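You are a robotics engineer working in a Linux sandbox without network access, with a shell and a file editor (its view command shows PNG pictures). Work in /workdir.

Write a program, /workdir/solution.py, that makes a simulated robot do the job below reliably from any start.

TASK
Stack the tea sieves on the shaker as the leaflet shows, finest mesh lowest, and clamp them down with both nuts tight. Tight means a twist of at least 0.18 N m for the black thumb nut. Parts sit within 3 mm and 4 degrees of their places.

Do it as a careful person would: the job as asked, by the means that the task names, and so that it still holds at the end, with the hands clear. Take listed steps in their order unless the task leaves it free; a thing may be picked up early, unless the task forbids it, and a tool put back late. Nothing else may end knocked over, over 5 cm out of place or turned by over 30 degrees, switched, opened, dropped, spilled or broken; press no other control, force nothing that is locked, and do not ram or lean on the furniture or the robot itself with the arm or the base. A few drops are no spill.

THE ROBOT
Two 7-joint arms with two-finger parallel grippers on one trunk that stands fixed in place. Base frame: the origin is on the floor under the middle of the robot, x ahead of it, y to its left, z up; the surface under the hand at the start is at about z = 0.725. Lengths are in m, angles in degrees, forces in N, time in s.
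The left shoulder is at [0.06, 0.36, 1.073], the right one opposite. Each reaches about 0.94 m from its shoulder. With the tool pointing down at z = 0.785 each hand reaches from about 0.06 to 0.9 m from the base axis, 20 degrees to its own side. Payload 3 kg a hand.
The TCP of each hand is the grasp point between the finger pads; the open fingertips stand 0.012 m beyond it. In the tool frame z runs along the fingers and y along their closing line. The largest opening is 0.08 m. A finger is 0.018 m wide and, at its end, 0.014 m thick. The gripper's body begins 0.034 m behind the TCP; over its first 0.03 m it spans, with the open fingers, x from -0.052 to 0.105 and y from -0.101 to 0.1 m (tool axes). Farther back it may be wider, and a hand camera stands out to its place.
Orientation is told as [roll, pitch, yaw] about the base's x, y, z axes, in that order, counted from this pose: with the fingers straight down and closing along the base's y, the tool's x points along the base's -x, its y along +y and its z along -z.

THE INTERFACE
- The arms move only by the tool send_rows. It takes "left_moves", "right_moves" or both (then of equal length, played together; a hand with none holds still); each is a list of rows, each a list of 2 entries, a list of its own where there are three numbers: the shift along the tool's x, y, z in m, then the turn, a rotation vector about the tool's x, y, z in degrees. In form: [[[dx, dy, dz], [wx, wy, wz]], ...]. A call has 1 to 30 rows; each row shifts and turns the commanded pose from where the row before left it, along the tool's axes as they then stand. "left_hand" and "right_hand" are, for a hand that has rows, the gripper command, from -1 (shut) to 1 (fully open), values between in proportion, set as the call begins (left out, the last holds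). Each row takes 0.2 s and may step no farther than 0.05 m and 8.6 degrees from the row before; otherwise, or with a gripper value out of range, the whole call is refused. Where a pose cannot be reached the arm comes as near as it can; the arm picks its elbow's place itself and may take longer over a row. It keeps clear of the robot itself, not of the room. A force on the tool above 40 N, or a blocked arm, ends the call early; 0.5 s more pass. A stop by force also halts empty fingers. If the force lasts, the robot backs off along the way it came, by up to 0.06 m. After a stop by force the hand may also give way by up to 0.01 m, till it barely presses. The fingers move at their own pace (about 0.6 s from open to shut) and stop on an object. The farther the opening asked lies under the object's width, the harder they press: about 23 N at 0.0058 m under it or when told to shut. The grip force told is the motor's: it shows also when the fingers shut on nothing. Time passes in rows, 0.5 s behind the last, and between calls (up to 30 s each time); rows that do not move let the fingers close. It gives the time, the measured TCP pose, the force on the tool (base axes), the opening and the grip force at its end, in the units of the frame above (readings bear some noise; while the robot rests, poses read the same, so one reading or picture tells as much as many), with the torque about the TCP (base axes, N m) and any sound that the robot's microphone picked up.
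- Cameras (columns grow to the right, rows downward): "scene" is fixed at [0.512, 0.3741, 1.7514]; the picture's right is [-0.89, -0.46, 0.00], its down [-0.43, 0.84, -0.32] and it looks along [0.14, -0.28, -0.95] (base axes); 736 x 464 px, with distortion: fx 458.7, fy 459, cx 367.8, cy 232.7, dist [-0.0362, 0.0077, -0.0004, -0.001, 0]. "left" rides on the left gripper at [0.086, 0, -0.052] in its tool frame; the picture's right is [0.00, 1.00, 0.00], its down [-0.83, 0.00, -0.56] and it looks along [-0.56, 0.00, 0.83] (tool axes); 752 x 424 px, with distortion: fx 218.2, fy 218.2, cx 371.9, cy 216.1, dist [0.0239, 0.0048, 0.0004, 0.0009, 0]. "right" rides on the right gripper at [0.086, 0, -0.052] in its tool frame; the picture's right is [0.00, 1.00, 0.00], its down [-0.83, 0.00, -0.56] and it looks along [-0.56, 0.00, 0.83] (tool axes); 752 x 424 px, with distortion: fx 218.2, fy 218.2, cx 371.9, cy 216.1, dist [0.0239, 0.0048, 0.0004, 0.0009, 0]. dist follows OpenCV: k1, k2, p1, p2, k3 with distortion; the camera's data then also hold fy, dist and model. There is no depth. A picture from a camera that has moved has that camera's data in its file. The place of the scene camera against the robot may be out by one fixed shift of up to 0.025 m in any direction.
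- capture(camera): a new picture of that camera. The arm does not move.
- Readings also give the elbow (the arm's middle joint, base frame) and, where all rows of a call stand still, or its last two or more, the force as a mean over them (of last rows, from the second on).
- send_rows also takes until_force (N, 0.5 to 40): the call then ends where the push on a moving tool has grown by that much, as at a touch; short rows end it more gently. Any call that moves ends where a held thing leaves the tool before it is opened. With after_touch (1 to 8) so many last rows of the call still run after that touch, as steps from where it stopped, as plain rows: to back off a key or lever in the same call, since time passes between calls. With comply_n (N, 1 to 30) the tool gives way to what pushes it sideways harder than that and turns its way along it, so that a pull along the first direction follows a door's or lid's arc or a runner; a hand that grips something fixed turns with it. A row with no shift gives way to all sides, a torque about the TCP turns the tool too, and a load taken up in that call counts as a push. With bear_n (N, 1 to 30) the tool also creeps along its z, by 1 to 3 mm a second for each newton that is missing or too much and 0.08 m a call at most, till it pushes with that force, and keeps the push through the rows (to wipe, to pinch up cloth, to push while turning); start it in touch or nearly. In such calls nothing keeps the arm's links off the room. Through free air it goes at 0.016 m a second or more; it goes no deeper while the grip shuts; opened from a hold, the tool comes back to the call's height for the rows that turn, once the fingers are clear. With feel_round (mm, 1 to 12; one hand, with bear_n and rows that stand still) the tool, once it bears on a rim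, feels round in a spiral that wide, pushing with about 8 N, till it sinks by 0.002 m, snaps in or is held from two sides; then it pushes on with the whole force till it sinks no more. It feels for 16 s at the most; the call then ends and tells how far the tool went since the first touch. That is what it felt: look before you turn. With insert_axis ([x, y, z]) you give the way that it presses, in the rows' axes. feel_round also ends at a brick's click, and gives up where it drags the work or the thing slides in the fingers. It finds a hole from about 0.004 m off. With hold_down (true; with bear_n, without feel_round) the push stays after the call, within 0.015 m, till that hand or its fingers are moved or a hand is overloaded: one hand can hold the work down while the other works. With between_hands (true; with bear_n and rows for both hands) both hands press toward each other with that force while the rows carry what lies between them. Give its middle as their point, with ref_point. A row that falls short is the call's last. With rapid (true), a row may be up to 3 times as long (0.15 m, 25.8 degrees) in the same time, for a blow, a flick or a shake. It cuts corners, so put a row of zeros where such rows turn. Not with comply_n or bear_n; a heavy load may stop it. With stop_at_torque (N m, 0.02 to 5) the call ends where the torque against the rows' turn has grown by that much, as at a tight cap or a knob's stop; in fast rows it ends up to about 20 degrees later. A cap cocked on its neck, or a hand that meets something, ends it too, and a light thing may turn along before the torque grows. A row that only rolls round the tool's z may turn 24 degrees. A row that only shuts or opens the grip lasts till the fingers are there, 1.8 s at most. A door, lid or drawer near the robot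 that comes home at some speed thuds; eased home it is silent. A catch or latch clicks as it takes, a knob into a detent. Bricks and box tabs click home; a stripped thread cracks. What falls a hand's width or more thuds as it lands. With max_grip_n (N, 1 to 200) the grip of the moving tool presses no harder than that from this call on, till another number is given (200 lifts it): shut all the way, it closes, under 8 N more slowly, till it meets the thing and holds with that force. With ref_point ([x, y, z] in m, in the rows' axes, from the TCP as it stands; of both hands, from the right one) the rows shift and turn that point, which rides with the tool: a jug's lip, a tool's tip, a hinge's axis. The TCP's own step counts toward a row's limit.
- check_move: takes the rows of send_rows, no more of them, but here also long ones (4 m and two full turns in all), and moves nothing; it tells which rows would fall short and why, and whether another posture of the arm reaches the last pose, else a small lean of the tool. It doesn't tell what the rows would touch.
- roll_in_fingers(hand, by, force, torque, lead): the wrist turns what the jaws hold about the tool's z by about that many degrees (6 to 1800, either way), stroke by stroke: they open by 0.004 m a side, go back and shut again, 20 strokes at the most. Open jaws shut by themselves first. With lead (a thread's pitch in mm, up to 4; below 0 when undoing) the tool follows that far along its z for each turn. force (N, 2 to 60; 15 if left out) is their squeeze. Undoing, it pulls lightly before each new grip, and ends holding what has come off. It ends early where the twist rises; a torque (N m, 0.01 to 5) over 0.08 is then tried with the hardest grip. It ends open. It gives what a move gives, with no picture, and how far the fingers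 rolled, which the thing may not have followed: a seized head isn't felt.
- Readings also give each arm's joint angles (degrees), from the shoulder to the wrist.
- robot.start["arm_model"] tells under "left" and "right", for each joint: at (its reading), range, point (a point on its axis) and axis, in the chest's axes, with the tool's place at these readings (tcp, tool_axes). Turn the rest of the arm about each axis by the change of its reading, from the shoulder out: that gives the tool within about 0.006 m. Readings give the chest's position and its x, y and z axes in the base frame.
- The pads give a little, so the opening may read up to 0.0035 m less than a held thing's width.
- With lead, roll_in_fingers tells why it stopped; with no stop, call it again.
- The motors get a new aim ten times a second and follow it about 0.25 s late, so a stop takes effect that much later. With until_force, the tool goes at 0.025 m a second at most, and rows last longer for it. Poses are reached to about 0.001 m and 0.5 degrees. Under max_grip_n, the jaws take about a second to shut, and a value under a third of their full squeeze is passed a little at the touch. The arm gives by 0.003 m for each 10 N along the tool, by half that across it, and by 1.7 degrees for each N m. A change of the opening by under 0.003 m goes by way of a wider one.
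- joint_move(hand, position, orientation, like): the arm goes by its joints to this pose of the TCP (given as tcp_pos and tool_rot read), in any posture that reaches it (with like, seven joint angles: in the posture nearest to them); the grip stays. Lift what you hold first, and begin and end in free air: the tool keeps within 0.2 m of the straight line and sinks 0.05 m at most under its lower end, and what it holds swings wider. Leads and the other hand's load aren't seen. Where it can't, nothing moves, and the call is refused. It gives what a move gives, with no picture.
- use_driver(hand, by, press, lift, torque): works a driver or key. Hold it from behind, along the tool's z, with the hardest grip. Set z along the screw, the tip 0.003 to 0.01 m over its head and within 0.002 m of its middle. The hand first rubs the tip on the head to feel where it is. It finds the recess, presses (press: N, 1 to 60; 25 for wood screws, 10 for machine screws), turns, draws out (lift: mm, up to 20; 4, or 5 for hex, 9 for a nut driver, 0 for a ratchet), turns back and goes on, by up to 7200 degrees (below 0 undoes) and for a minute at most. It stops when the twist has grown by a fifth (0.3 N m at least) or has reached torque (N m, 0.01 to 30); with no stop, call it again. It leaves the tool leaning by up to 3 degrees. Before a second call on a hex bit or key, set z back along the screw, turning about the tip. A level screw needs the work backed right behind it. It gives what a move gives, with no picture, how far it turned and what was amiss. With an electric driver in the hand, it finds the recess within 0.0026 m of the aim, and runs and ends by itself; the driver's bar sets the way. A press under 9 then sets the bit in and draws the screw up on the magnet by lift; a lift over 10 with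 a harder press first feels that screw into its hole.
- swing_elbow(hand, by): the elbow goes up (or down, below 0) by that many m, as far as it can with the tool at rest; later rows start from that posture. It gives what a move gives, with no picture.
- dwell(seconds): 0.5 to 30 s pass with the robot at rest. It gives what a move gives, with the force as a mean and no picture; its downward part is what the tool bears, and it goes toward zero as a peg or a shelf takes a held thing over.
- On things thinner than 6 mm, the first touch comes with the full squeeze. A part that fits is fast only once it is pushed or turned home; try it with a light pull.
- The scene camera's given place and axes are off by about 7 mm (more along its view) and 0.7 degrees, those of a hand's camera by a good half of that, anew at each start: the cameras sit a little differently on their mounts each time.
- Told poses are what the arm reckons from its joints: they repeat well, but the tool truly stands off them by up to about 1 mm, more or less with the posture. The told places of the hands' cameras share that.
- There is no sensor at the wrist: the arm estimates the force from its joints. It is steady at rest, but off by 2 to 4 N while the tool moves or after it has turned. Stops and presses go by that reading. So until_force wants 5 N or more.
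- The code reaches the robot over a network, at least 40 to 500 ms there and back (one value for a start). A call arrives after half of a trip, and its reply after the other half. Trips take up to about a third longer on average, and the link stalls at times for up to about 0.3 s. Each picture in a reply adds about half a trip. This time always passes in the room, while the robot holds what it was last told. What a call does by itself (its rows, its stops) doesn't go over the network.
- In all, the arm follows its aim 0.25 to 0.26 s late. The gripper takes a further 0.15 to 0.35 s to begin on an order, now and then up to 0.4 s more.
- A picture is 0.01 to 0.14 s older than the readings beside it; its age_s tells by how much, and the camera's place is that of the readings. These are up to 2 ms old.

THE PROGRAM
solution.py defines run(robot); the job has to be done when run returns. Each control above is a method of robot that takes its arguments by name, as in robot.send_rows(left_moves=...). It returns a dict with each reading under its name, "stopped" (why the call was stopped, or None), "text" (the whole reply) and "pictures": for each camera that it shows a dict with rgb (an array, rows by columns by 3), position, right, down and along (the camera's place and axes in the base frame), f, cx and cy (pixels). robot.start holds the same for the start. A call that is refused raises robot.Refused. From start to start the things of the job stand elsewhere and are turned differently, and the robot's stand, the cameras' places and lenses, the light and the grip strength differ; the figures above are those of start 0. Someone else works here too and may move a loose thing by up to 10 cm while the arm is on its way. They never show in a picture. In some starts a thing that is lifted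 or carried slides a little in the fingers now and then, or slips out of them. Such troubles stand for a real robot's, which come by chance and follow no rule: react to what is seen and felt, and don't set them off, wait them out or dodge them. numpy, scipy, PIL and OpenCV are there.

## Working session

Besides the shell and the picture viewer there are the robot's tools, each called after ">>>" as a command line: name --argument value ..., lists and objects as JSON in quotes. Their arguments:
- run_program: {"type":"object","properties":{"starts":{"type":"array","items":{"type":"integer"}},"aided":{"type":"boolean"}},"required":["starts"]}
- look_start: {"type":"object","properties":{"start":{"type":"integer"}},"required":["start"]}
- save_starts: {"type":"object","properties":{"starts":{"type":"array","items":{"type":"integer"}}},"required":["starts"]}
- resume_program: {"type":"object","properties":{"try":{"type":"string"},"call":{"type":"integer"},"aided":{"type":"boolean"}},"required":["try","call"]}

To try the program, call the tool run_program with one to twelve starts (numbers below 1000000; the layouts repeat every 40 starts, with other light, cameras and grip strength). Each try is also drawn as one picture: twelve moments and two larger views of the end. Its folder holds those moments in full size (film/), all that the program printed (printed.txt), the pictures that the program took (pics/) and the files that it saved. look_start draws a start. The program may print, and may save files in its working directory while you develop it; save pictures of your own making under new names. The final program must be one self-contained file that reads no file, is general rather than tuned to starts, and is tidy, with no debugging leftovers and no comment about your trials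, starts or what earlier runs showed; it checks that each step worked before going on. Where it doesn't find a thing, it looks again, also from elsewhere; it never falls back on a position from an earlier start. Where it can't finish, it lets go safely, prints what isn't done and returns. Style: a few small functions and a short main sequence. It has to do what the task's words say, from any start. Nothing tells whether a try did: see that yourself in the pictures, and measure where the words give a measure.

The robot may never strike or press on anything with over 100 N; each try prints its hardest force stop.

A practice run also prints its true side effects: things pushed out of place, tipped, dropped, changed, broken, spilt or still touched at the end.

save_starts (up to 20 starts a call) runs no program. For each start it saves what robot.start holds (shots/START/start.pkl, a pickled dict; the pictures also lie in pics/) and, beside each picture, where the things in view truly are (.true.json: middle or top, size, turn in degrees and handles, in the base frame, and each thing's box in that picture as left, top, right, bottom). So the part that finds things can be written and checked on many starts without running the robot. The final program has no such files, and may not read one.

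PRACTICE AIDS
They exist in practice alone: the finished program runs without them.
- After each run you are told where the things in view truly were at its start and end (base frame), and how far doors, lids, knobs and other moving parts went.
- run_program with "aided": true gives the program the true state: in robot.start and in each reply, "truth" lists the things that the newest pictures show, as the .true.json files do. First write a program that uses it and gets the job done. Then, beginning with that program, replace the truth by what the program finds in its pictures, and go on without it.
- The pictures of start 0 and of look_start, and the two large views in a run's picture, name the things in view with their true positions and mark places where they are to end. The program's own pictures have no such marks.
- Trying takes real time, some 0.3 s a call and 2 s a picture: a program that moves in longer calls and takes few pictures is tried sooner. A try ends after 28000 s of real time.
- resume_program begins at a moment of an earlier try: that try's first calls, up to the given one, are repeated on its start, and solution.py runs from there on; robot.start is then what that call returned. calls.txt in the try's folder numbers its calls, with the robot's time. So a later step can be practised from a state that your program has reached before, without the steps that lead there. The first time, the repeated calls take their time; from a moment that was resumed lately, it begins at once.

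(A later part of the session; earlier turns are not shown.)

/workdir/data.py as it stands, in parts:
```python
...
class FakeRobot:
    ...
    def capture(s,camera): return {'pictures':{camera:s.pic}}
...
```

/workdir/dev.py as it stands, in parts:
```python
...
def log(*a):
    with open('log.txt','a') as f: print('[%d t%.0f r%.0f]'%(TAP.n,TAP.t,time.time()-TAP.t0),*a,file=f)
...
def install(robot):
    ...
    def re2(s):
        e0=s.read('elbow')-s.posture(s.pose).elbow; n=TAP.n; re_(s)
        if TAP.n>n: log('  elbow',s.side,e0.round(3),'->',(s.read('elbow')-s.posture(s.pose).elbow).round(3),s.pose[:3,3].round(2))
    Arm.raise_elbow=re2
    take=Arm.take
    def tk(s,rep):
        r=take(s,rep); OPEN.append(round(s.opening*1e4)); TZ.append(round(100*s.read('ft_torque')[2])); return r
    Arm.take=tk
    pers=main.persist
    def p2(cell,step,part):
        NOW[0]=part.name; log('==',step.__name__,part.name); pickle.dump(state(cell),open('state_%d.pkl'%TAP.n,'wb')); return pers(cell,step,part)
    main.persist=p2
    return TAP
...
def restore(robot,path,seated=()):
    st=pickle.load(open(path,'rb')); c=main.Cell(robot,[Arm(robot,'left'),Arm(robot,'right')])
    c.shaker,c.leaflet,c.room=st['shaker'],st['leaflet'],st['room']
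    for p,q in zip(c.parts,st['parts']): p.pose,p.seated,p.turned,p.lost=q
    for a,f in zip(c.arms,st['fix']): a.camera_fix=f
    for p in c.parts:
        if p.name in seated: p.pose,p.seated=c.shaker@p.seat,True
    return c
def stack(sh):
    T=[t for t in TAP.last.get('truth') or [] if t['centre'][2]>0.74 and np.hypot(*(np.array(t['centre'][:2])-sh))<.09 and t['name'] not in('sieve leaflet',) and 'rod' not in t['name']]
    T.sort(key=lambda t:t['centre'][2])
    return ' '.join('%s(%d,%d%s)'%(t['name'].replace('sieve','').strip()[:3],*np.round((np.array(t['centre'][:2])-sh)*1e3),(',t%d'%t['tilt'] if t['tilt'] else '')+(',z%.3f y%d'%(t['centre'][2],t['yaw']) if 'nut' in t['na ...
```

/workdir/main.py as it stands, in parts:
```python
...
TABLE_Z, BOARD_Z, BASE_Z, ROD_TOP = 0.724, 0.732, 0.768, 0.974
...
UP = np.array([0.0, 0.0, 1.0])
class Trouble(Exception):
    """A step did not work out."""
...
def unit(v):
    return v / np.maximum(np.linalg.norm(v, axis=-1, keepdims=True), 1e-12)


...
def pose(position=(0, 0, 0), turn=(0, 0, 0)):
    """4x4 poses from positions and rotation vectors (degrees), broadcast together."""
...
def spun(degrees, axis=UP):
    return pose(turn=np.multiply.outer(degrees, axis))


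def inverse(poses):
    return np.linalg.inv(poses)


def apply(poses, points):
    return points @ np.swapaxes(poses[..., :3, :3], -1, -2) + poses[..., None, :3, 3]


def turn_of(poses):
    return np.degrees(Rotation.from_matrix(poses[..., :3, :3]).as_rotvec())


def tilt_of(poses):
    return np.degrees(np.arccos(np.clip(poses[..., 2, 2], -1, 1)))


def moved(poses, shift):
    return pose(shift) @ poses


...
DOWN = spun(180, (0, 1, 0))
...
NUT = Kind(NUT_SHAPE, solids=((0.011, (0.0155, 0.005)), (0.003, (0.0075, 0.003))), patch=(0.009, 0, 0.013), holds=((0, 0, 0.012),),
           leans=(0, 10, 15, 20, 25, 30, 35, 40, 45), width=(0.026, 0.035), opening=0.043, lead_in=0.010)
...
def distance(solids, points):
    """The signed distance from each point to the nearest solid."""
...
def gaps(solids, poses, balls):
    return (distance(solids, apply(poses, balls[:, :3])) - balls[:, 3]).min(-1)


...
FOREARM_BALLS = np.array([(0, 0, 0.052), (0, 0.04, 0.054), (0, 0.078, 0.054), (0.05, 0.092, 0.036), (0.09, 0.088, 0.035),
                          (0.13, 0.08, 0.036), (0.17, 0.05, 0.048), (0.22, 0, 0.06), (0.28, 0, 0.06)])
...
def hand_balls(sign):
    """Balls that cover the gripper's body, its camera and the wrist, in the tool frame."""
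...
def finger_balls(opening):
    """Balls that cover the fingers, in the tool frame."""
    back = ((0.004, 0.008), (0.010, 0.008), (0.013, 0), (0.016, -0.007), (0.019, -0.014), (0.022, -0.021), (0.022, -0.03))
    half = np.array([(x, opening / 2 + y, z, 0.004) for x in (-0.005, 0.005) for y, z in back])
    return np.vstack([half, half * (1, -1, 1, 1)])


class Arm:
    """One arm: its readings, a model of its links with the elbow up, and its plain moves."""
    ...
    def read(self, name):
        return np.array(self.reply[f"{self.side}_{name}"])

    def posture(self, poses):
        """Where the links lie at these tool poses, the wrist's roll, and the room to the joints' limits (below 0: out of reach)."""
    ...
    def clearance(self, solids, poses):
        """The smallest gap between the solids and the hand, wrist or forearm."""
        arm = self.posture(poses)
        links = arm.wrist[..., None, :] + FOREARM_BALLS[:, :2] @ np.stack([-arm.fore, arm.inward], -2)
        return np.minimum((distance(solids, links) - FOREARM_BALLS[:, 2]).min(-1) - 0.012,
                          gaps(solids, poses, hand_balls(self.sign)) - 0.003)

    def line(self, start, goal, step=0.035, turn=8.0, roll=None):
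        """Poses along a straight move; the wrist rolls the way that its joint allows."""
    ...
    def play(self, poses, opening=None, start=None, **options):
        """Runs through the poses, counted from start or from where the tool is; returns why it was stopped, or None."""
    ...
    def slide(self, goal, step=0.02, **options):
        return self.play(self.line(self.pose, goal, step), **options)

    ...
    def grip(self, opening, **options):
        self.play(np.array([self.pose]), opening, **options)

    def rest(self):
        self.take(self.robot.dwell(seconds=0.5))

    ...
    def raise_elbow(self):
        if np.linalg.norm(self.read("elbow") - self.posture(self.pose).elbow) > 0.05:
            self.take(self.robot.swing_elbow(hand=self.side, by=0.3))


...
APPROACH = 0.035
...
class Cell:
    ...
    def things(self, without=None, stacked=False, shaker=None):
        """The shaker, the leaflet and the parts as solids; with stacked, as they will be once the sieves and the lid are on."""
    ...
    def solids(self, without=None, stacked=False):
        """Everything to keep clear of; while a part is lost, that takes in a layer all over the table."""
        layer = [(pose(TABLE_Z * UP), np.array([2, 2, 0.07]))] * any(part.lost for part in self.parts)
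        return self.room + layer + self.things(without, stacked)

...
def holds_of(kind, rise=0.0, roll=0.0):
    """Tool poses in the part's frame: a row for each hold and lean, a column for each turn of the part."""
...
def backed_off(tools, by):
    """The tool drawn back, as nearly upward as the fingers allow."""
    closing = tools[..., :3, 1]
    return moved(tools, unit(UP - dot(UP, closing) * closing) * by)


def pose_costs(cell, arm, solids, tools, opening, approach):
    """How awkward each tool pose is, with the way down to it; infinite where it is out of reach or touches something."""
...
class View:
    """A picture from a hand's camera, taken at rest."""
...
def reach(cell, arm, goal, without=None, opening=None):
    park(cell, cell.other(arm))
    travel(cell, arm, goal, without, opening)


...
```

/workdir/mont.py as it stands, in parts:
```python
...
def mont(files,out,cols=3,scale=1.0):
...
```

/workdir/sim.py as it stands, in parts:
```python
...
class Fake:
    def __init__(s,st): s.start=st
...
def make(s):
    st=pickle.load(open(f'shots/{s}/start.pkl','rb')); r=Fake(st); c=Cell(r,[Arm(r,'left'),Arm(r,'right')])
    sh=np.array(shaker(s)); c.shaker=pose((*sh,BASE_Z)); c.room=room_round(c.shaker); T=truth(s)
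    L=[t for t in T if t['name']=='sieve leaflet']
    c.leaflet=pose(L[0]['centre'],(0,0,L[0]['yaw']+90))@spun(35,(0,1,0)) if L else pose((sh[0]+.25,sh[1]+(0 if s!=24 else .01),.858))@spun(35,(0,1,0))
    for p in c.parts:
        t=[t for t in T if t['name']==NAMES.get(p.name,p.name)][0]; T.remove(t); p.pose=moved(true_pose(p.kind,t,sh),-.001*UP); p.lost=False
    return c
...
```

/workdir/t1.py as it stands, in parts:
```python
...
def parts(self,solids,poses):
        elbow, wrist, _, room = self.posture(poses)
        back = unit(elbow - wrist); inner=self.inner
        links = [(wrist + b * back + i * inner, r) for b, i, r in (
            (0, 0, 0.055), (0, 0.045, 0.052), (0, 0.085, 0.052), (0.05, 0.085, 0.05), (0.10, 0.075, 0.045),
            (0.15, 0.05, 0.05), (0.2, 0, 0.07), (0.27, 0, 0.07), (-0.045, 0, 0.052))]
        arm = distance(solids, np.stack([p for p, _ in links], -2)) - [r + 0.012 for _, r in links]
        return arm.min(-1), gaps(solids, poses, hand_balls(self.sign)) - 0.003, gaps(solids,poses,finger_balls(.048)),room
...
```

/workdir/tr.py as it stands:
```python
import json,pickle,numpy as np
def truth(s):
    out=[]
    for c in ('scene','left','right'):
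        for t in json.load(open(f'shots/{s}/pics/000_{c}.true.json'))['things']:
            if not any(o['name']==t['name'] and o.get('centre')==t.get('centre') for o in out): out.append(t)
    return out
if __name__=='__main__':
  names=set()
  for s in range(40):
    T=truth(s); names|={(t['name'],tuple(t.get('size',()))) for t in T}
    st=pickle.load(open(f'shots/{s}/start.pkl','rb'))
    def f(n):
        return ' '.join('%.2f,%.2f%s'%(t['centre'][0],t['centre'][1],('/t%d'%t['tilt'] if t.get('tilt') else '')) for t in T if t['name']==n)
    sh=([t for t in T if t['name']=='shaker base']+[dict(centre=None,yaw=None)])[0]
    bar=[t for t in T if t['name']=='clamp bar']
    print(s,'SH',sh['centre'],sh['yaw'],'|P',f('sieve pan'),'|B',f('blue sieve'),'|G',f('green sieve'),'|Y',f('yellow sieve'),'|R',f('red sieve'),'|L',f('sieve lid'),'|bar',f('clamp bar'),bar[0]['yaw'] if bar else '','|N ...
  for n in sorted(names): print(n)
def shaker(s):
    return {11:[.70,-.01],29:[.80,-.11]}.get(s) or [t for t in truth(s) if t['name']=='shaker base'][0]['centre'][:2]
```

```bash
cd /workdir && cat > t10.py <<'E'
from sim import *
np.set_printoptions(precision=2,suppress=True,linewidth=200)
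import dataclasses
c=make(26); c.leaflet=pose((.93,.217,.857),(0,0,-3))@spun(35,(0,1,0)); p=c.parts[8]; S=c.solids(p); print(p.pose[:3,3]*1e3,tilt_of(p.pose))
K=dataclasses.replace(NUT,leans=tuple(range(0,55,5)))
res=[]
for rise in (0,.002,.004):
  for roll in (0,-10,10,-20,20):
    T=(p.pose@spun(np.array([0,5]))[:,None,None]@holds_of(K,rise,roll)).reshape(-1,4,4)
    for a in c.arms:
        way=np.stack([T,backed_off(T,APPROACH)],1); room=a.posture(way).room.min(1); k=room>0
        gap=a.clearance(S,way[k]).min(1); tips=gaps(S,way[k],finger_balls(.043)).min(1); cost=pose_costs(c,a,S,T[k],.043,APPROACH)
        for i in np.argsort(cost)[:2]: res.append((cost[i],a.side,rise,roll,T[k][i][:3,2],T[k][i][:3,1],gap[i]*1e3,tips[i]*1e3,room[k][i]*1e3))
for r in sorted(res,key=lambda r:r[0])[:22]: print('%.1f %s rise %.3f roll %d axis %s close %s gap %.1f tips %.1f room %.0f'%r)
E
python3 t10.py
python3 - <<'E'
def sub(path,a,b,n=1):
    s=open(path).read(); assert s.count(a)>=1,(path,a); open(path,'w').write(s.replace(a,b) if n==0 else s.replace(a,b,n))
sub('dev.py',"    pers=main.persist\n","""    play=Arm.play; LAST=[]
    def pl(s,poses,*a,**k):
        LAST[:]=[s,poses[-1]]; return play(s,poses,*a,**k)
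    Arm.play=pl
    def tr(s,msg):
        Exception.__init__(s,msg)
        if LAST: a,g=LAST; log('!! %s | %s off %s rot %s F %s op %.4f room %.3f %s'%(msg,a.side,((a.pose-g)[:3,3]*1e3).round(1),turn_of(a.pose@inverse(g)).round(1),a.read('ft_force'),a.opening,a.posture(g).room,str(a.reply.get('stopped'))[:60]),a.read('joint angles'))
    Trouble.__init__=tr
    pers=main.persist
""")
E
grep -v elbow runs/025_start76/log.txt | grep -B7 -A7 -E "left the tool|check_load'\] 0.[0-3]" | cut -c1-190
```

```text
[760.75 139.   725.1 ] 8.999999999999984
4.0 left rise 0.004 roll 10 axis [ 0.44 -0.16 -0.89] close [-0.01 -0.98  0.18] gap -2.3 tips 4.2 room 10
4.0 left rise 0.004 roll 0 axis [ 0.43 -0.12 -0.9 ] close [-0.21 -0.98  0.03] gap -2.8 tips 3.8 room 18
4.2 left rise 0.004 roll -10 axis [-0.24 -0.23 -0.94] close [-0.41  0.91 -0.11] gap -0.8 tips 0.4 room 10
4.3 left rise 0.004 roll -10 axis [-0.26 -0.22 -0.94] close [-0.33  0.94 -0.12] gap 0.5 tips 0.3 room 6
4.8 left rise 0.004 roll 10 axis [-0.15 -0.38 -0.91] close [ 0.89 -0.45  0.03] gap -2.2 tips 0.1 room 32
5.1 left rise 0.002 roll 10 axis [ 0.44 -0.16 -0.89] close [-0.01 -0.98  0.18] gap -4.2 tips 2.3 room 9
5.2 left rise 0.002 roll 0 axis [ 0.43 -0.12 -0.9 ] close [-0.21 -0.98  0.03] gap -4.7 tips 2.0 room 18
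5.4 left rise 0.004 roll 0 axis [ 0.41 -0.17 -0.89] close [-0.29 -0.96  0.05] gap -4.0 tips 3.3 room 0
inf left rise 0.000 roll 0 axis [-0.19 -0.76 -0.62] close [ 0.98 -0.12 -0.16] gap -38.3 tips 0.6 room 19
inf left rise 0.000 roll 0 axis [-0.06 -0.76 -0.64] close [ 0.99  0.05 -0.16] gap -35.3 tips -3.1 room 43
inf right rise 0.000 roll 0 axis [ 0.35  0.61 -0.71] close [-0.79  0.6   0.12] gap -35.0 tips -7.1 room 4
inf right rise 0.000 roll 0 axis [ 0.64  0.17 -0.75] close [-0.22  0.97  0.04] gap -48.2 tips 1.0 room 5
inf left rise 0.000 roll -10 axis [-0.17 -0.77 -0.61] close [ 0.94  0.05 -0.33] gap -34.2 tips -4.5 room 21
inf left rise 0.000 roll -10 axis [-0.04 -0.77 -0.64] close [ 0.92  0.22 -0.32] gap -31.2 tips -4.3 room 46
inf right rise 0.000 roll -10 axis [ 0.44  0.54 -0.71] close [-0.8   0.59 -0.05] gap -34.9 tips -10.5 room 4
inf right rise 0.000 roll -10 axis [ 0.34  0.63 -0.7 ] close [-0.89  0.45 -0.03] gap -33.5 tips -10.5 room 3
inf left rise 0.000 roll 10 axis [ 0.27  0.68 -0.68] close [-0.75  0.59  0.29] gap -35.1 tips -3.4 room 3
inf left rise 0.000 roll 10 axis [-0.21 -0.77 -0.61] close [ 0.96 -0.29  0.02] gap -41.6 tips -3.3 room 15
inf right rise 0.000 roll 10 axis [ 0.27  0.68 -0.68] close [-0.75  0.59  0.29] gap -35.1 tips -3.4 room 1
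inf right rise 0.000 roll 10 axis [ 0.65  0.15 -0.74] close [-0.02  0.98  0.18] gap -51.8 tips 0.1 room 5
inf left rise 0.000 roll -20 axis [-0.14 -0.8  -0.59] close [ 0.85  0.21 -0.48] gap -32.5 tips -8.9 room 21
inf left rise 0.000 roll -20 axis [ 0.   -0.79 -0.61] close [ 0.8   0.37 -0.47] gap -34.6 tips -8.7 room 47
[181 t288 r416] spot red sieve v37 ['put', 'check_load'] 0.75 err [-0.6  1.5  0.4] tilt 0.3/0 moved [0.4 0.4 0.1] cpu 0.1
[181 t288 r416] track_shaker 0.70 [0.8002 0.0415] -0.04 cpu 0.2
[184 t292 r423] lower True off [0.283  0.1371 0.5304] F [-0.7  1.2  0.2] cpu 0.0
[188 t296 r428] spot red sieve v38 ['put'] 0.76 err [-0.2  1.7  0.2] tilt 0.2/0 moved [ 0.3 -0.1 -0.3] cpu 0.1
[188 t296 r428] track_shaker 0.70 [0.8001 0.0412] -0.12 cpu 0.2
[188 t296 r428] == seat lid
[194 t310 r441] spot lid v39 ['pick'] 0.75 err [-0.5 -1.2  0.3] tilt 0.3/0 moved [ 0.3 -0.5 -0.4] cpu 0.1
[200 t317 r457] spot lid v40 ['pick', 'check_load'] 0.14 None moved None cpu 0.3
[201 t319 r458]   STOP send_rows stopped in row 1 (left hand): the held thing left the tool; the commanded pose is now the measured one
[213 t341 r482] find_parts 
      lid [ 0.673 -0.135  0.732] err [-0.2  1.2  0.4] tilt 0.1/0
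      clamp bar [0.675 0.178 0.732] err [-0.6 -0.8 -0.3] tilt 0.4/0
      left nut [0.641 0.247 0.734] err [-1.1 -0.5  1.5] tilt 1.8/0
      right nut [0.687 0.062 0.733] err [-1.  -0.7  0.4] tilt 2.7/0 cpu 1.5
[219 t356 r494] spot lid v44 ['pick'] 0.78 err [-1.1 -0.9  0.6] tilt 0.3/0 moved [-0.8 -2.1  0.2] cpu 0.1
[225 t364 r506] spot lid v45 ['pick', 'check_load'] 0.58 err [-0.4 -1.8 -0.3] tilt 1.0/0 moved [ 0.5 -1.6 -0.1] cpu 0.3
--
[231 t373 r524] lower True off [-0.4075  0.2278  0.1997] F [-2.1  0.2 -0.9] cpu 0.0
[235 t377 r530] spot lid v47 ['put'] 0.64 err [-0.2 -2.1  0. ] tilt 0.1/0 moved [ 1.  -0.1 -0.6] cpu 0.1
[235 t377 r530] track_shaker 0.62 [0.8002 0.0389] 0.10 cpu 0.2
[235 t377 r530] == seat clamp bar
[241 t388 r542] spot clamp bar v48 ['pick'] 0.76 err [-1.4 -1.5 -0.3] tilt 0.0/0 moved [-0.8 -0.7  0. ] cpu 0.1
[247 t395 r553] spot clamp bar v49 ['pick', 'check_load'] 0.66 err [-1.2 -1.9 -0.2] tilt 0.3/0 moved [ 0.  -0.1  0.3] cpu 0.1
[247 t395 r553] pick clamp bar l c4.8 t20/20 goal [0.8   0.039 0.947] opening 0.0276 cpu 0.3
[249 t399 r557]   STOP send_rows stopped in row 7 (left hand): the held thing left the tool; the commanded pose is now the measured one
[260 t416 r578] find_parts 
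      clamp bar [0.694 0.18  0.732] err [-1.4 -0.8 -0. ] tilt 0.6/180
      left nut [0.641 0.247 0.734] err [-1.1 -0.5  1.5] tilt 1.8/0
      right nut [0.687 0.062 0.733] err [-1.  -0.7  0.4] tilt 2.7/0 cpu 3.6
[264 t424 r585] spot clamp bar v53 ['pick'] 0.78 err [-1.4 -2.  -0.3] tilt 0.1/180 moved [ 0.1 -1.2 -0.2] cpu 0.1
[270 t431 r597] spot clamp bar v54 ['pick', 'check_load'] 0.60 err [-1.5 -2.2 -0.3] tilt 2.4/178 moved [ 0.8 -0.2 -1.1] cpu 0.2
[270 t431 r597] pick clamp bar l c4.3 t20/20 goal [0.8   0.039 0.947] opening 0.0276 cpu 0.3
```

```bash
cd /workdir && ls runs/025_start66/*.pkl | grep state; cat > solution.py <<'E'
import sys; sys.path.insert(0,'/workdir')
import main, dev
from main import *
def run(robot):
    robot=dev.install(robot)
    c=dev.restore(robot,'/workdir/runs/025_start66/state_42.pkl'); p=c.parts[8]
    p.pose=pose((.7608,.1385,.7251),(0,9,0)); S=c.solids(p); K=NUT
    a=c.arms[0]
    want=[((-.25,-.21,-.95),(-.36,.92,-.11)),((.44,-.12,-.89),(.03,-.99,.15)),((-.15,-.38,-.91),(.89,-.45,.03))]
    for ax,cl in want:
        z=unit(np.array(ax)); y=np.array(cl); y=unit(y-z*(z@y)); T=np.eye(4); T[:3,:3]=np.c_[np.cross(y,z),y,z]
        T[:3,3]=apply(p.pose,np.array([[0,0,.0135]]))[0]-z*.005
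        try: reach(c,a,backed_off(T,APPROACH),opening=.043)
        except Trouble as e: print('no way',e); continue
        print('plan',ax,'elbow off',(a.read('elbow')-a.posture(a.pose).elbow).round(3),'clear %.1f tips %.1f'%(1e3*a.clearance(S,T),1e3*gaps(S,T,finger_balls(.043))))
        for h in (.02,.01,.006,.003,0):
            r=a.slide(backed_off(T,h),0.005,until_force=10)
            print('  h',h,'off',((a.pose-backed_off(T,h))[:3,3]*1e3).round(1),'rot',turn_of(a.pose@inverse(T)).round(1),'F',a.read('ft_force'),str(r)[:40],[l for l in a.reply['text'].split('\n') if 'leant' in l])
            if r: break
        View(a); robot.capture(camera='scene')
        a.slide(backed_off(T,APPROACH))
E
```

```text
runs/025_start66/state_42.pkl
```

>>> resume_program --try "025_start66" --call 48 --aided true

```text
start 66: the program ran to its end; ended at 120 s after 28 calls; force stops 0; side effects: none; picture: runs/026_start66/film.png
truly, at the start (base frame, m): sieve pan middle [0.525, -0.12, 0.752], turned -90.0 degrees; blue sieve middle [0.67, -0.12, 0.752], turned -90.0 degrees; green sieve middle [0.739, 0.53, 0.75], turned 130.0 degrees; yellow sieve middle [0.482, 0.525, 0.752], turned -26.0 degrees; red sieve middle [0.67, 0.01, 0.752], turned -90.0 degrees; sieve lid middle [0.525, 0.015, 0.747], turned -90.0 degrees; clamp bar middle [0.515, 0.19, 0.738], turned -90.0 degrees; black thumb nut middle [0.416, 0.218, 0.733], turned 25.0 degrees; black thumb nut middle [0.762, 0.139, 0.734], turned 53.0 degrees; folded teal t-shirt middle [0.624, -0.369, 0.754], turned -89.0 degrees; folded teal t-shirt middle [0.641, -0.364, 0.734], turned -91.0 degrees; sieve set board middle [0.6, 0.19, 0.729], turned -90.0 degrees; shaker base middle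 [0.65, 0.19, 0.854], turned -90.0 degrees; teal t-shirt middle [0.956, -0.352, 0.772], its own corners (two of the hem, then the upper outer ends) [[0.864, -0.363, 0.732], [0.967, -0.337, 0.732], [0.873, -0.464, 0.744], [0.887, -0.293, 0.73]], the middle of its top edge [1.066, -0.384, 0.734], 11% lying open
truly, at the end (base frame, m): sieve pan middle [0.525, -0.12, 0.752], turned -90.0 degrees; blue sieve middle [0.67, -0.12, 0.752], turned -90.0 degrees; green sieve middle [0.739, 0.53, 0.75], turned 130.0 degrees; yellow sieve middle [0.482, 0.525, 0.752], turned -26.0 degrees; red sieve middle [0.67, 0.01, 0.752], turned -90.0 degrees; sieve lid middle [0.525, 0.015, 0.747], turned -90.0 degrees; clamp bar middle [0.515, 0.19, 0.738], turned -90.0 degrees; black thumb nut middle [0.416, 0.218, 0.733], turned 25.0 degrees; black thumb nut middle [0.762, 0.139, 0.734], turned 53.0 degrees; shaker base middle [0.65, 0.19, 0.854], turned -90.0 degrees; sieve set board middle [0.6, 0.19, 0.729], turned -90.0 degrees; sieve leaflet middle [0.931, 0.217, 0.858], turned -93.0 degrees
plan (-0.25, -0.21, -0.95) elbow off [-0.007 -0.026 -0.005] clear -3.7 tips -2.3
  h 0.02 off [ 0.  -0.3  0.6] rot [-0.2 -0.2 -0.1] F [-0.8  0.8  0.5] None []
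  h 0.01 off [ 0.2  0.4 -0.8] rot [ 0.1  0.3 -0.1] F [0.8 1.1 0.2] None []
  h 0.006 off [-0.6 -0.5  0.5] rot [-0.2 -0.1 -0.2] F [ 0.   0.4 -0.3] None []
  h 0.003 off [0.1 0.  2.4] rot [ 0.5 -0.3  0.5] F [-1.9 -1.1  4.7] None []
  h 0 off [0.4 0.3 5.1] rot [0.5 0.  0.2] F [0.6 0.7 1.1] stopped in row 2 (left hand): the force  []
plan (0.44, -0.12, -0.89) elbow off [ 0.003  0.01  -0.   ] clear -5.9 tips 0.9
  h 0.02 off [-0.5  0.5 -0.8] rot [ 0.1 -0.   0.2] F [-0.6 -0.5  0. ] None []
  h 0.01 off [-0.8  0.6  6.1] rot [-0.3  0.4 -0.2] F [ 0.6  0.1 -0.4] stopped in row 2 (left hand): the force  []
plan (-0.15, -0.38, -0.91) elbow off [ 0.006  0.031 -0.003] clear -5.9 tips -3.6
  h 0.02 off [-0.6  0.  -0.4] rot [-0.  -0.1 -0.1] F [ 0.8 -0.3  0.9] None []
  h 0.01 off [0.5 0.4 1.5] rot [-0.  -0.1 -0.1] F [-0.4 -0.4 -0.5] stopped in row 2 (left hand): the force  []
```

```bash
cd /workdir && ls runs/026_start66/pics | tail -14; cat mont.py; python3 - <<'E'
import glob,cv2
from mont import mont
f=sorted(glob.glob('runs/026_start66/pics/*.png'))[-6:]
ims=[cv2.resize(cv2.imread(x),(752,440)) for x in f]
mont(ims,'v/a.png',2,0.9)
E
```

```text
061_left.json
061_left.png
071_left.json
071_left.png
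072_scene.json
072_scene.png
081_left.json
081_left.png
082_scene.json
082_scene.png
091_left.json
091_left.png
092_scene.json
092_scene.png
import cv2,numpy as np,sys
def mont(files,out,cols=3,scale=1.0):
    ims=[cv2.imread(f) if isinstance(f,str) else f for f in files]
    ims=[cv2.resize(i,None,fx=scale,fy=scale,interpolation=cv2.INTER_AREA if scale<1 else cv2.INTER_CUBIC) for i in ims]
    h=max(i.shape[0] for i in ims);w=max(i.shape[1] for i in ims)
    rows=(len(ims)+cols-1)//cols
    M=np.zeros((rows*h,cols*w,3),np.uint8)
    for k,i in enumerate(ims):
        M[k//cols*h:k//cols*h+i.shape[0],k%cols*w:k%cols*w+i.shape[1]]=i
    cv2.imwrite(out,M)
if __name__=='__main__':
    mont(sys.argv[4:],sys.argv[1],int(sys.argv[2]),float(sys.argv[3]))
```

View /workdir/v/a.png

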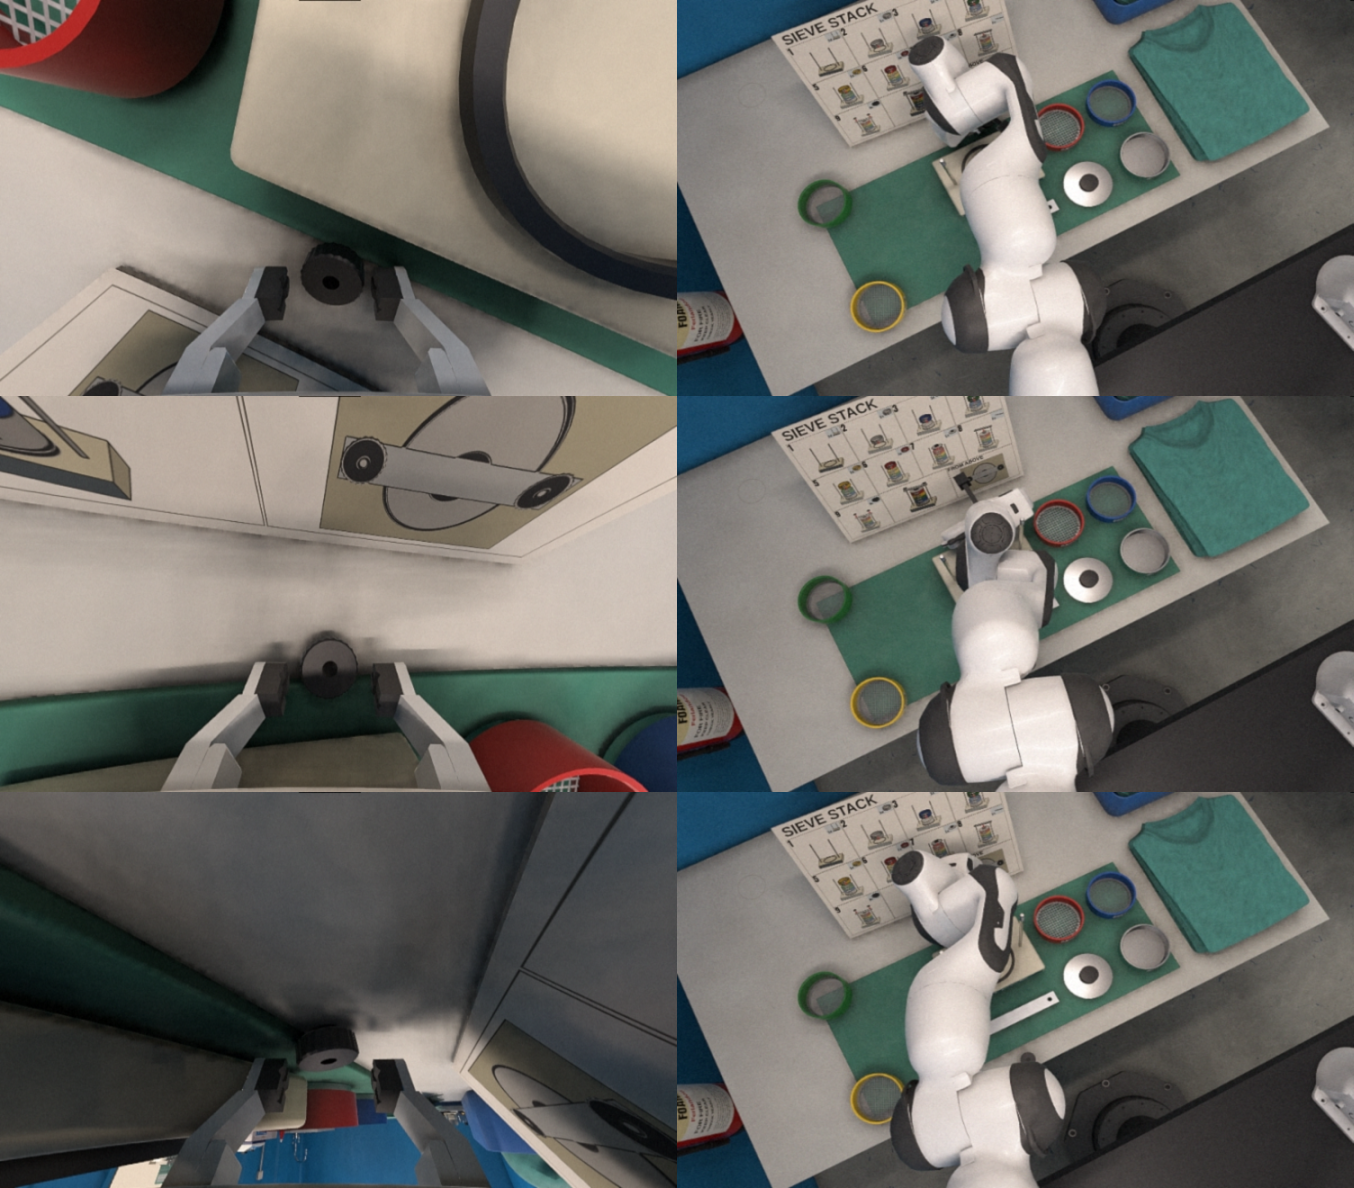

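```bash
cd /workdir && cat > t11.py <<'E'
from sim import *
out=[]
for s in range(40):
    c=make(s); g=np.mgrid[-.1:.12:.01,-.45:.64:.01].reshape(2,-1).T+c.shaker[:2,3]
    P=np.c_[g,np.full(len(g),.75)]; d=distance(c.room[2:]+c.things(),P); d=np.minimum(d,distance(c.room[1:2],P-(0,0,.02))+.03)
    d[(g[:,0]>.66)|(g[:,0]<.45)|(g[:,1]<.15)]=0
    out.append((d.max().round(3),s,g[d.argmax()].round(2),c.shaker[:2,3]))
for o in sorted(out,key=lambda o:-o[0])[:6]: print(o)
E
python3 t11.py
```

```text
(np.float32(0.15), 8, array([0.65, 0.43]), array([ 0.75, -0.06]))
(np.float32(0.15), 11, array([0.65, 0.48]), array([ 0.7 , -0.01]))
(np.float32(0.15), 12, array([0.61, 0.43]), array([ 0.5 , -0.06]))
(np.float32(0.15), 13, array([0.6 , 0.48]), array([ 0.7 , -0.01]))
(np.float32(0.15), 19, array([0.55, 0.48]), array([ 0.65, -0.01]))
(np.float32(0.15), 28, array([0.57, 0.68]), array([0.55, 0.19]))
```

>>> look_start --start 12

```text
t: 0.0
left_tcp_pos: [0.5502, 0.1578, 1.093]
left_tool_rot: [0.0, -0.1, -0.1]
left_ft_force: [0.0, 0.0, 0.0]
left_ft_torque: [0.0, 0.0, 0.0]
left_opening: 0.08
left_gripper_force: 0.0
left_joint angles: [17.2, -3.9, 5.1, 119.9, 0.4, 63.9, 22.0]
left_elbow: [0.1151, 0.335, 1.3941]
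right_tcp_pos: [0.4552, -0.3002, 1.0304]
right_tool_rot: [0.0, 0.1, 0.1]
right_ft_force: [0.0, 0.0, 0.0]
right_ft_torque: [0.0, 0.0, 0.0]
right_opening: 0.08
right_gripper_force: 0.1
right_joint angles: [3.8, -23.1, 4.7, 148.9, 2.3, 54.2, 6.7]
right_elbow: [0.0119, -0.356, 1.3958]
chest position: [0.0002, -0.0001, 1.0731]
chest axes: [[1.0, 0.0004, 0.0], [-0.0004, 1.0, 0.0], [0.0, 0.0, 1.0]]
pictures: runs/027_start12/pics/000_scene.png, runs/027_start12/pics/000_right.png, runs/027_start12/pics/000_left.png
```

View /workdir/runs/027_start12/pics/000_scene.png

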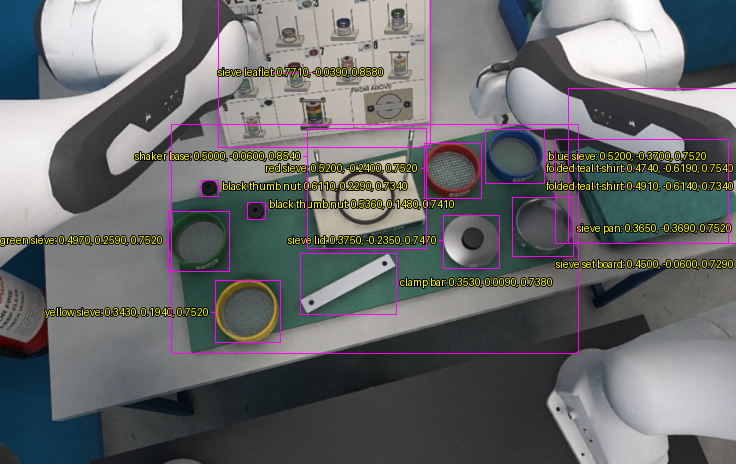

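```bash
cd /workdir && cat > solution.py <<'E'
import sys; sys.path.insert(0,'/workdir')
import main, dev, pickle
from main import *
def run(robot):
    robot=dev.install(robot)
    a=Arm(robot,'left'); S=[(pose((0,0,TABLE_Z-.5)),np.array([2,2,.5]))]
    a.slide(pose((.55,.43,1.05))@DOWN,.035); a.grip(.043); a.raise_elbow(); out=[]
    tests=[(0,0,0),(0,-20,0),(0,-30,0),(0,-36,0),(0,-45,0),(0,-55,0),(0,0,10),(0,0,20),(0,0,30),(0,0,-30),(0,-25,20),
           (180,-30,0),(180,-42,0),(180,-48,0),(180,-55,0),(180,-62,0),(180,-72,0),(180,-40,20),(180,-55,15),(180,-25,25)]
    for yaw,lean,roll in tests:
        T=pose((.58,.42,.9))@spun(lean,(0,1,0))@spun(roll,(1,0,0))@spun(yaw)@DOWN
        a.play(a.line(a.pose,T,roll=a.roll)); a.raise_elbow()
        hb,fb=hand_balls(1),finger_balls(.043)
        g=min(gaps(S,T,hb),gaps(S,T,fb)); T0=moved(T,-UP*g)
        P=a.posture(T0); links=P.wrist+FOREARM_BALLS[:,:2]@np.stack([-P.fore,P.inward]); lg=(distance(S,links)-FOREARM_BALLS[:,2]).min()
        if lg<.03 or P.room<0: print('skip',yaw,lean,roll,lg,P.room); continue
        a.slide(moved(T0,UP*.025)); r=a.slide(moved(T0,-UP*.02),.002,until_force=6); a.rest()
        H=distance(S,apply(a.pose,hb[:,:3]))-hb[:,3]
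        print(yaw,lean,roll,'down in tool',(-a.pose[2,:3]).round(3),'h %.1f'%((a.pose[2,3]-TABLE_Z)*1e3),'hand%d %.1f fing %.1f'%(H.argmin(),H.min()*1e3,gaps(S,a.pose,fb)*1e3),'Fz',a.read('ft_force')[2],bool(r),[l for l in a.reply['text'].split('\n') if 'leant' in l])
        out.append(a.pose); a.slide(moved(a.pose,UP*.06))
    pickle.dump(out,open('touch.pkl','wb'))
E
```

```text
(no output)
```

>>> run_program --starts '[12]' --aided true

```text
start 12: the program ran to its end; ended at 238 s after 131 calls; force stops 0; side effects: none; picture: runs/028_start12/film.png
truly, at the start (base frame, m): sieve pan middle [0.365, -0.369, 0.752], turned -169.0 degrees; blue sieve middle [0.52, -0.37, 0.752], turned -90.0 degrees; green sieve middle [0.497, 0.259, 0.752], turned -81.0 degrees; yellow sieve middle [0.343, 0.194, 0.752], turned 69.0 degrees; red sieve middle [0.52, -0.24, 0.752], turned -90.0 degrees; sieve lid middle [0.375, -0.235, 0.747], turned -90.0 degrees; clamp bar middle [0.353, 0.009, 0.738], turned -75.0 degrees; black thumb nut middle [0.611, 0.229, 0.734], turned -113.0 degrees; black thumb nut middle [0.536, 0.148, 0.741], turned 118.0 degrees; shaker base middle [0.5, -0.06, 0.854], turned -90.0 degrees; sieve set board middle [0.45, -0.06, 0.729], turned -90.0 degrees; sieve leaflet middle [0.771, -0.039, 0.858], turned -96.0 degrees; folded teal t-shirt middle [0.474, -0.619, 0.754], turned -89.0 degrees; folded teal t-shirt middle [0.491, -0.614, 0.734], turned -91.0 degrees
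truly, at the end (base frame, m): sieve pan middle [0.365, -0.369, 0.752], turned -169.0 degrees; blue sieve middle [0.52, -0.37, 0.752], turned -90.0 degrees; green sieve middle [0.497, 0.259, 0.752], turned -81.0 degrees; yellow sieve middle [0.343, 0.194, 0.752], turned 69.0 degrees; red sieve middle [0.52, -0.24, 0.752], turned -90.0 degrees; sieve lid middle [0.375, -0.235, 0.747], turned -90.0 degrees; clamp bar middle [0.353, 0.009, 0.738], turned -75.0 degrees; black thumb nut middle [0.611, 0.229, 0.734], turned -113.0 degrees; black thumb nut middle [0.536, 0.148, 0.741], turned 118.0 degrees; fire extinguisher middle [0.501, 0.71, 0.759], turned 0.0 degrees; shaker base middle [0.5, -0.06, 0.854], turned -90.0 degrees; sieve set board middle [0.45, -0.06, 0.729], turned -90.0 degrees; folded teal t-shirt middle [0.474, -0.619, 0.754], turned -89.0 degrees; folded teal t-shirt middle [0.491, -0.614, 0.734], turned -91.0 degrees
0 0 0 down in tool [ 0. -0.  1.] h 12.8 hand0 44.8 fing 0.8 Fz 0.7 True []
skip 0 -20 0 0.18505708980560304 -0.03222593922944463
0 -30 0 down in tool [ 0.5   -0.003  0.866] h 16.6 hand24 3.4 fing 3.1 Fz 2.1 True []
0 -36 0 down in tool [0.571 0.009 0.821] h 59.8 hand24 37.2 fing 46.1 Fz -0.4 False []
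0 -45 0 down in tool [0.636 0.023 0.771] h 118.5 hand24 86.8 fing 104.4 Fz 0.8 False []
0 -55 0 down in tool [0.667 0.047 0.744] h 131.2 hand24 94.9 fing 116.4 Fz 0.3 False []
0 0 10 down in tool [ 0.003 -0.174  0.985] h 19.1 hand20 36.3 fing 1.7 Fz 0.0 True []
0 0 20 down in tool [ 0.    -0.344  0.939] h 24.7 hand18 24.1 fing 2.4 Fz 0.9 True []
0 0 30 down in tool [ 0.    -0.498  0.867] h 28.8 hand18 10.7 fing 2.2 Fz 0.2 True []
0 0 -30 down in tool [0.003 0.497 0.868] h 29.2 hand21 11.3 fing 2.6 Fz -0.6 True []
skip 0 -25 20 0.1567316255569458 -0.014567882509811511
180 -30 0 down in tool [-0.5    0.005  0.866] h 16.2 hand22 31.5 fing 2.6 Fz 0.4 True []
180 -42 0 down in tool [-0.653 -0.003  0.757] h 140.2 hand22 143.2 fing 126.8 Fz -1.4 False []
180 -48 0 down in tool [-0.352  0.57   0.743] h 134.6 hand19 100.7 fing 104.9 Fz 0.3 False []
180 -55 0 down in tool [-0.578  0.414  0.703] h 176.1 hand19 152.5 fing 150.5 Fz -0.7 False []
180 -62 0 down in tool [-0.706  0.272  0.654] h 210.3 hand19 196.3 fing 189.0 Fz -1.3 False []
180 -72 0 down in tool [-0.767  0.201  0.609] h 243.4 hand22 232.9 fing 224.3 Fz 0.2 False []
180 -40 20 down in tool [-0.635  0.269  0.724] h 91.9 hand19 82.0 fing 70.4 Fz 1.5 False []
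180 -55 15 down in tool [-0.695  0.237  0.679] h 158.1 hand19 148.7 fing 137.7 Fz 0.1 False []
180 -25 25 down in tool [-0.419  0.382  0.823] h 27.4 hand19 13.6 fing 2.7 Fz 1.5 True []
```

```bash
cd /workdir; ls; cat build.sh; wc -l src/*.py; cat wrapper.py
```

```text
__pycache__
base.py
build.sh
bundle.py
cal1.py
corr6.npy
data.py
dev.py
drift.py
kin.py
lf.py
main.py
meas.py
meas2.py
mon.log
mont.py
pics
runs
s1.txt
s2.txt
shots
show.py
sim.py
solution.py
src
src_v1
start0
t1.py
t10.py
t11.py
t2.py
t3.py
t4.py
t5.py
t6.py
t7.py
t8.py
t9.py
tr.py
v
vis.py
wrapper.py
#!/bin/bash
cd /workdir && cat src/[a-z]_*.py > main.py && python3 -c "import main"
   73 src/a_geom.py
  125 src/b_world.py
  127 src/c_arm.py
  232 src/d_plan.py
  172 src/e_view.py
  157 src/f_see.py
  400 src/g_act.py
 1286 total
import sys; sys.path.insert(0,'/workdir')
import main, dev
def run(robot):
    main.run(dev.install(robot))
```

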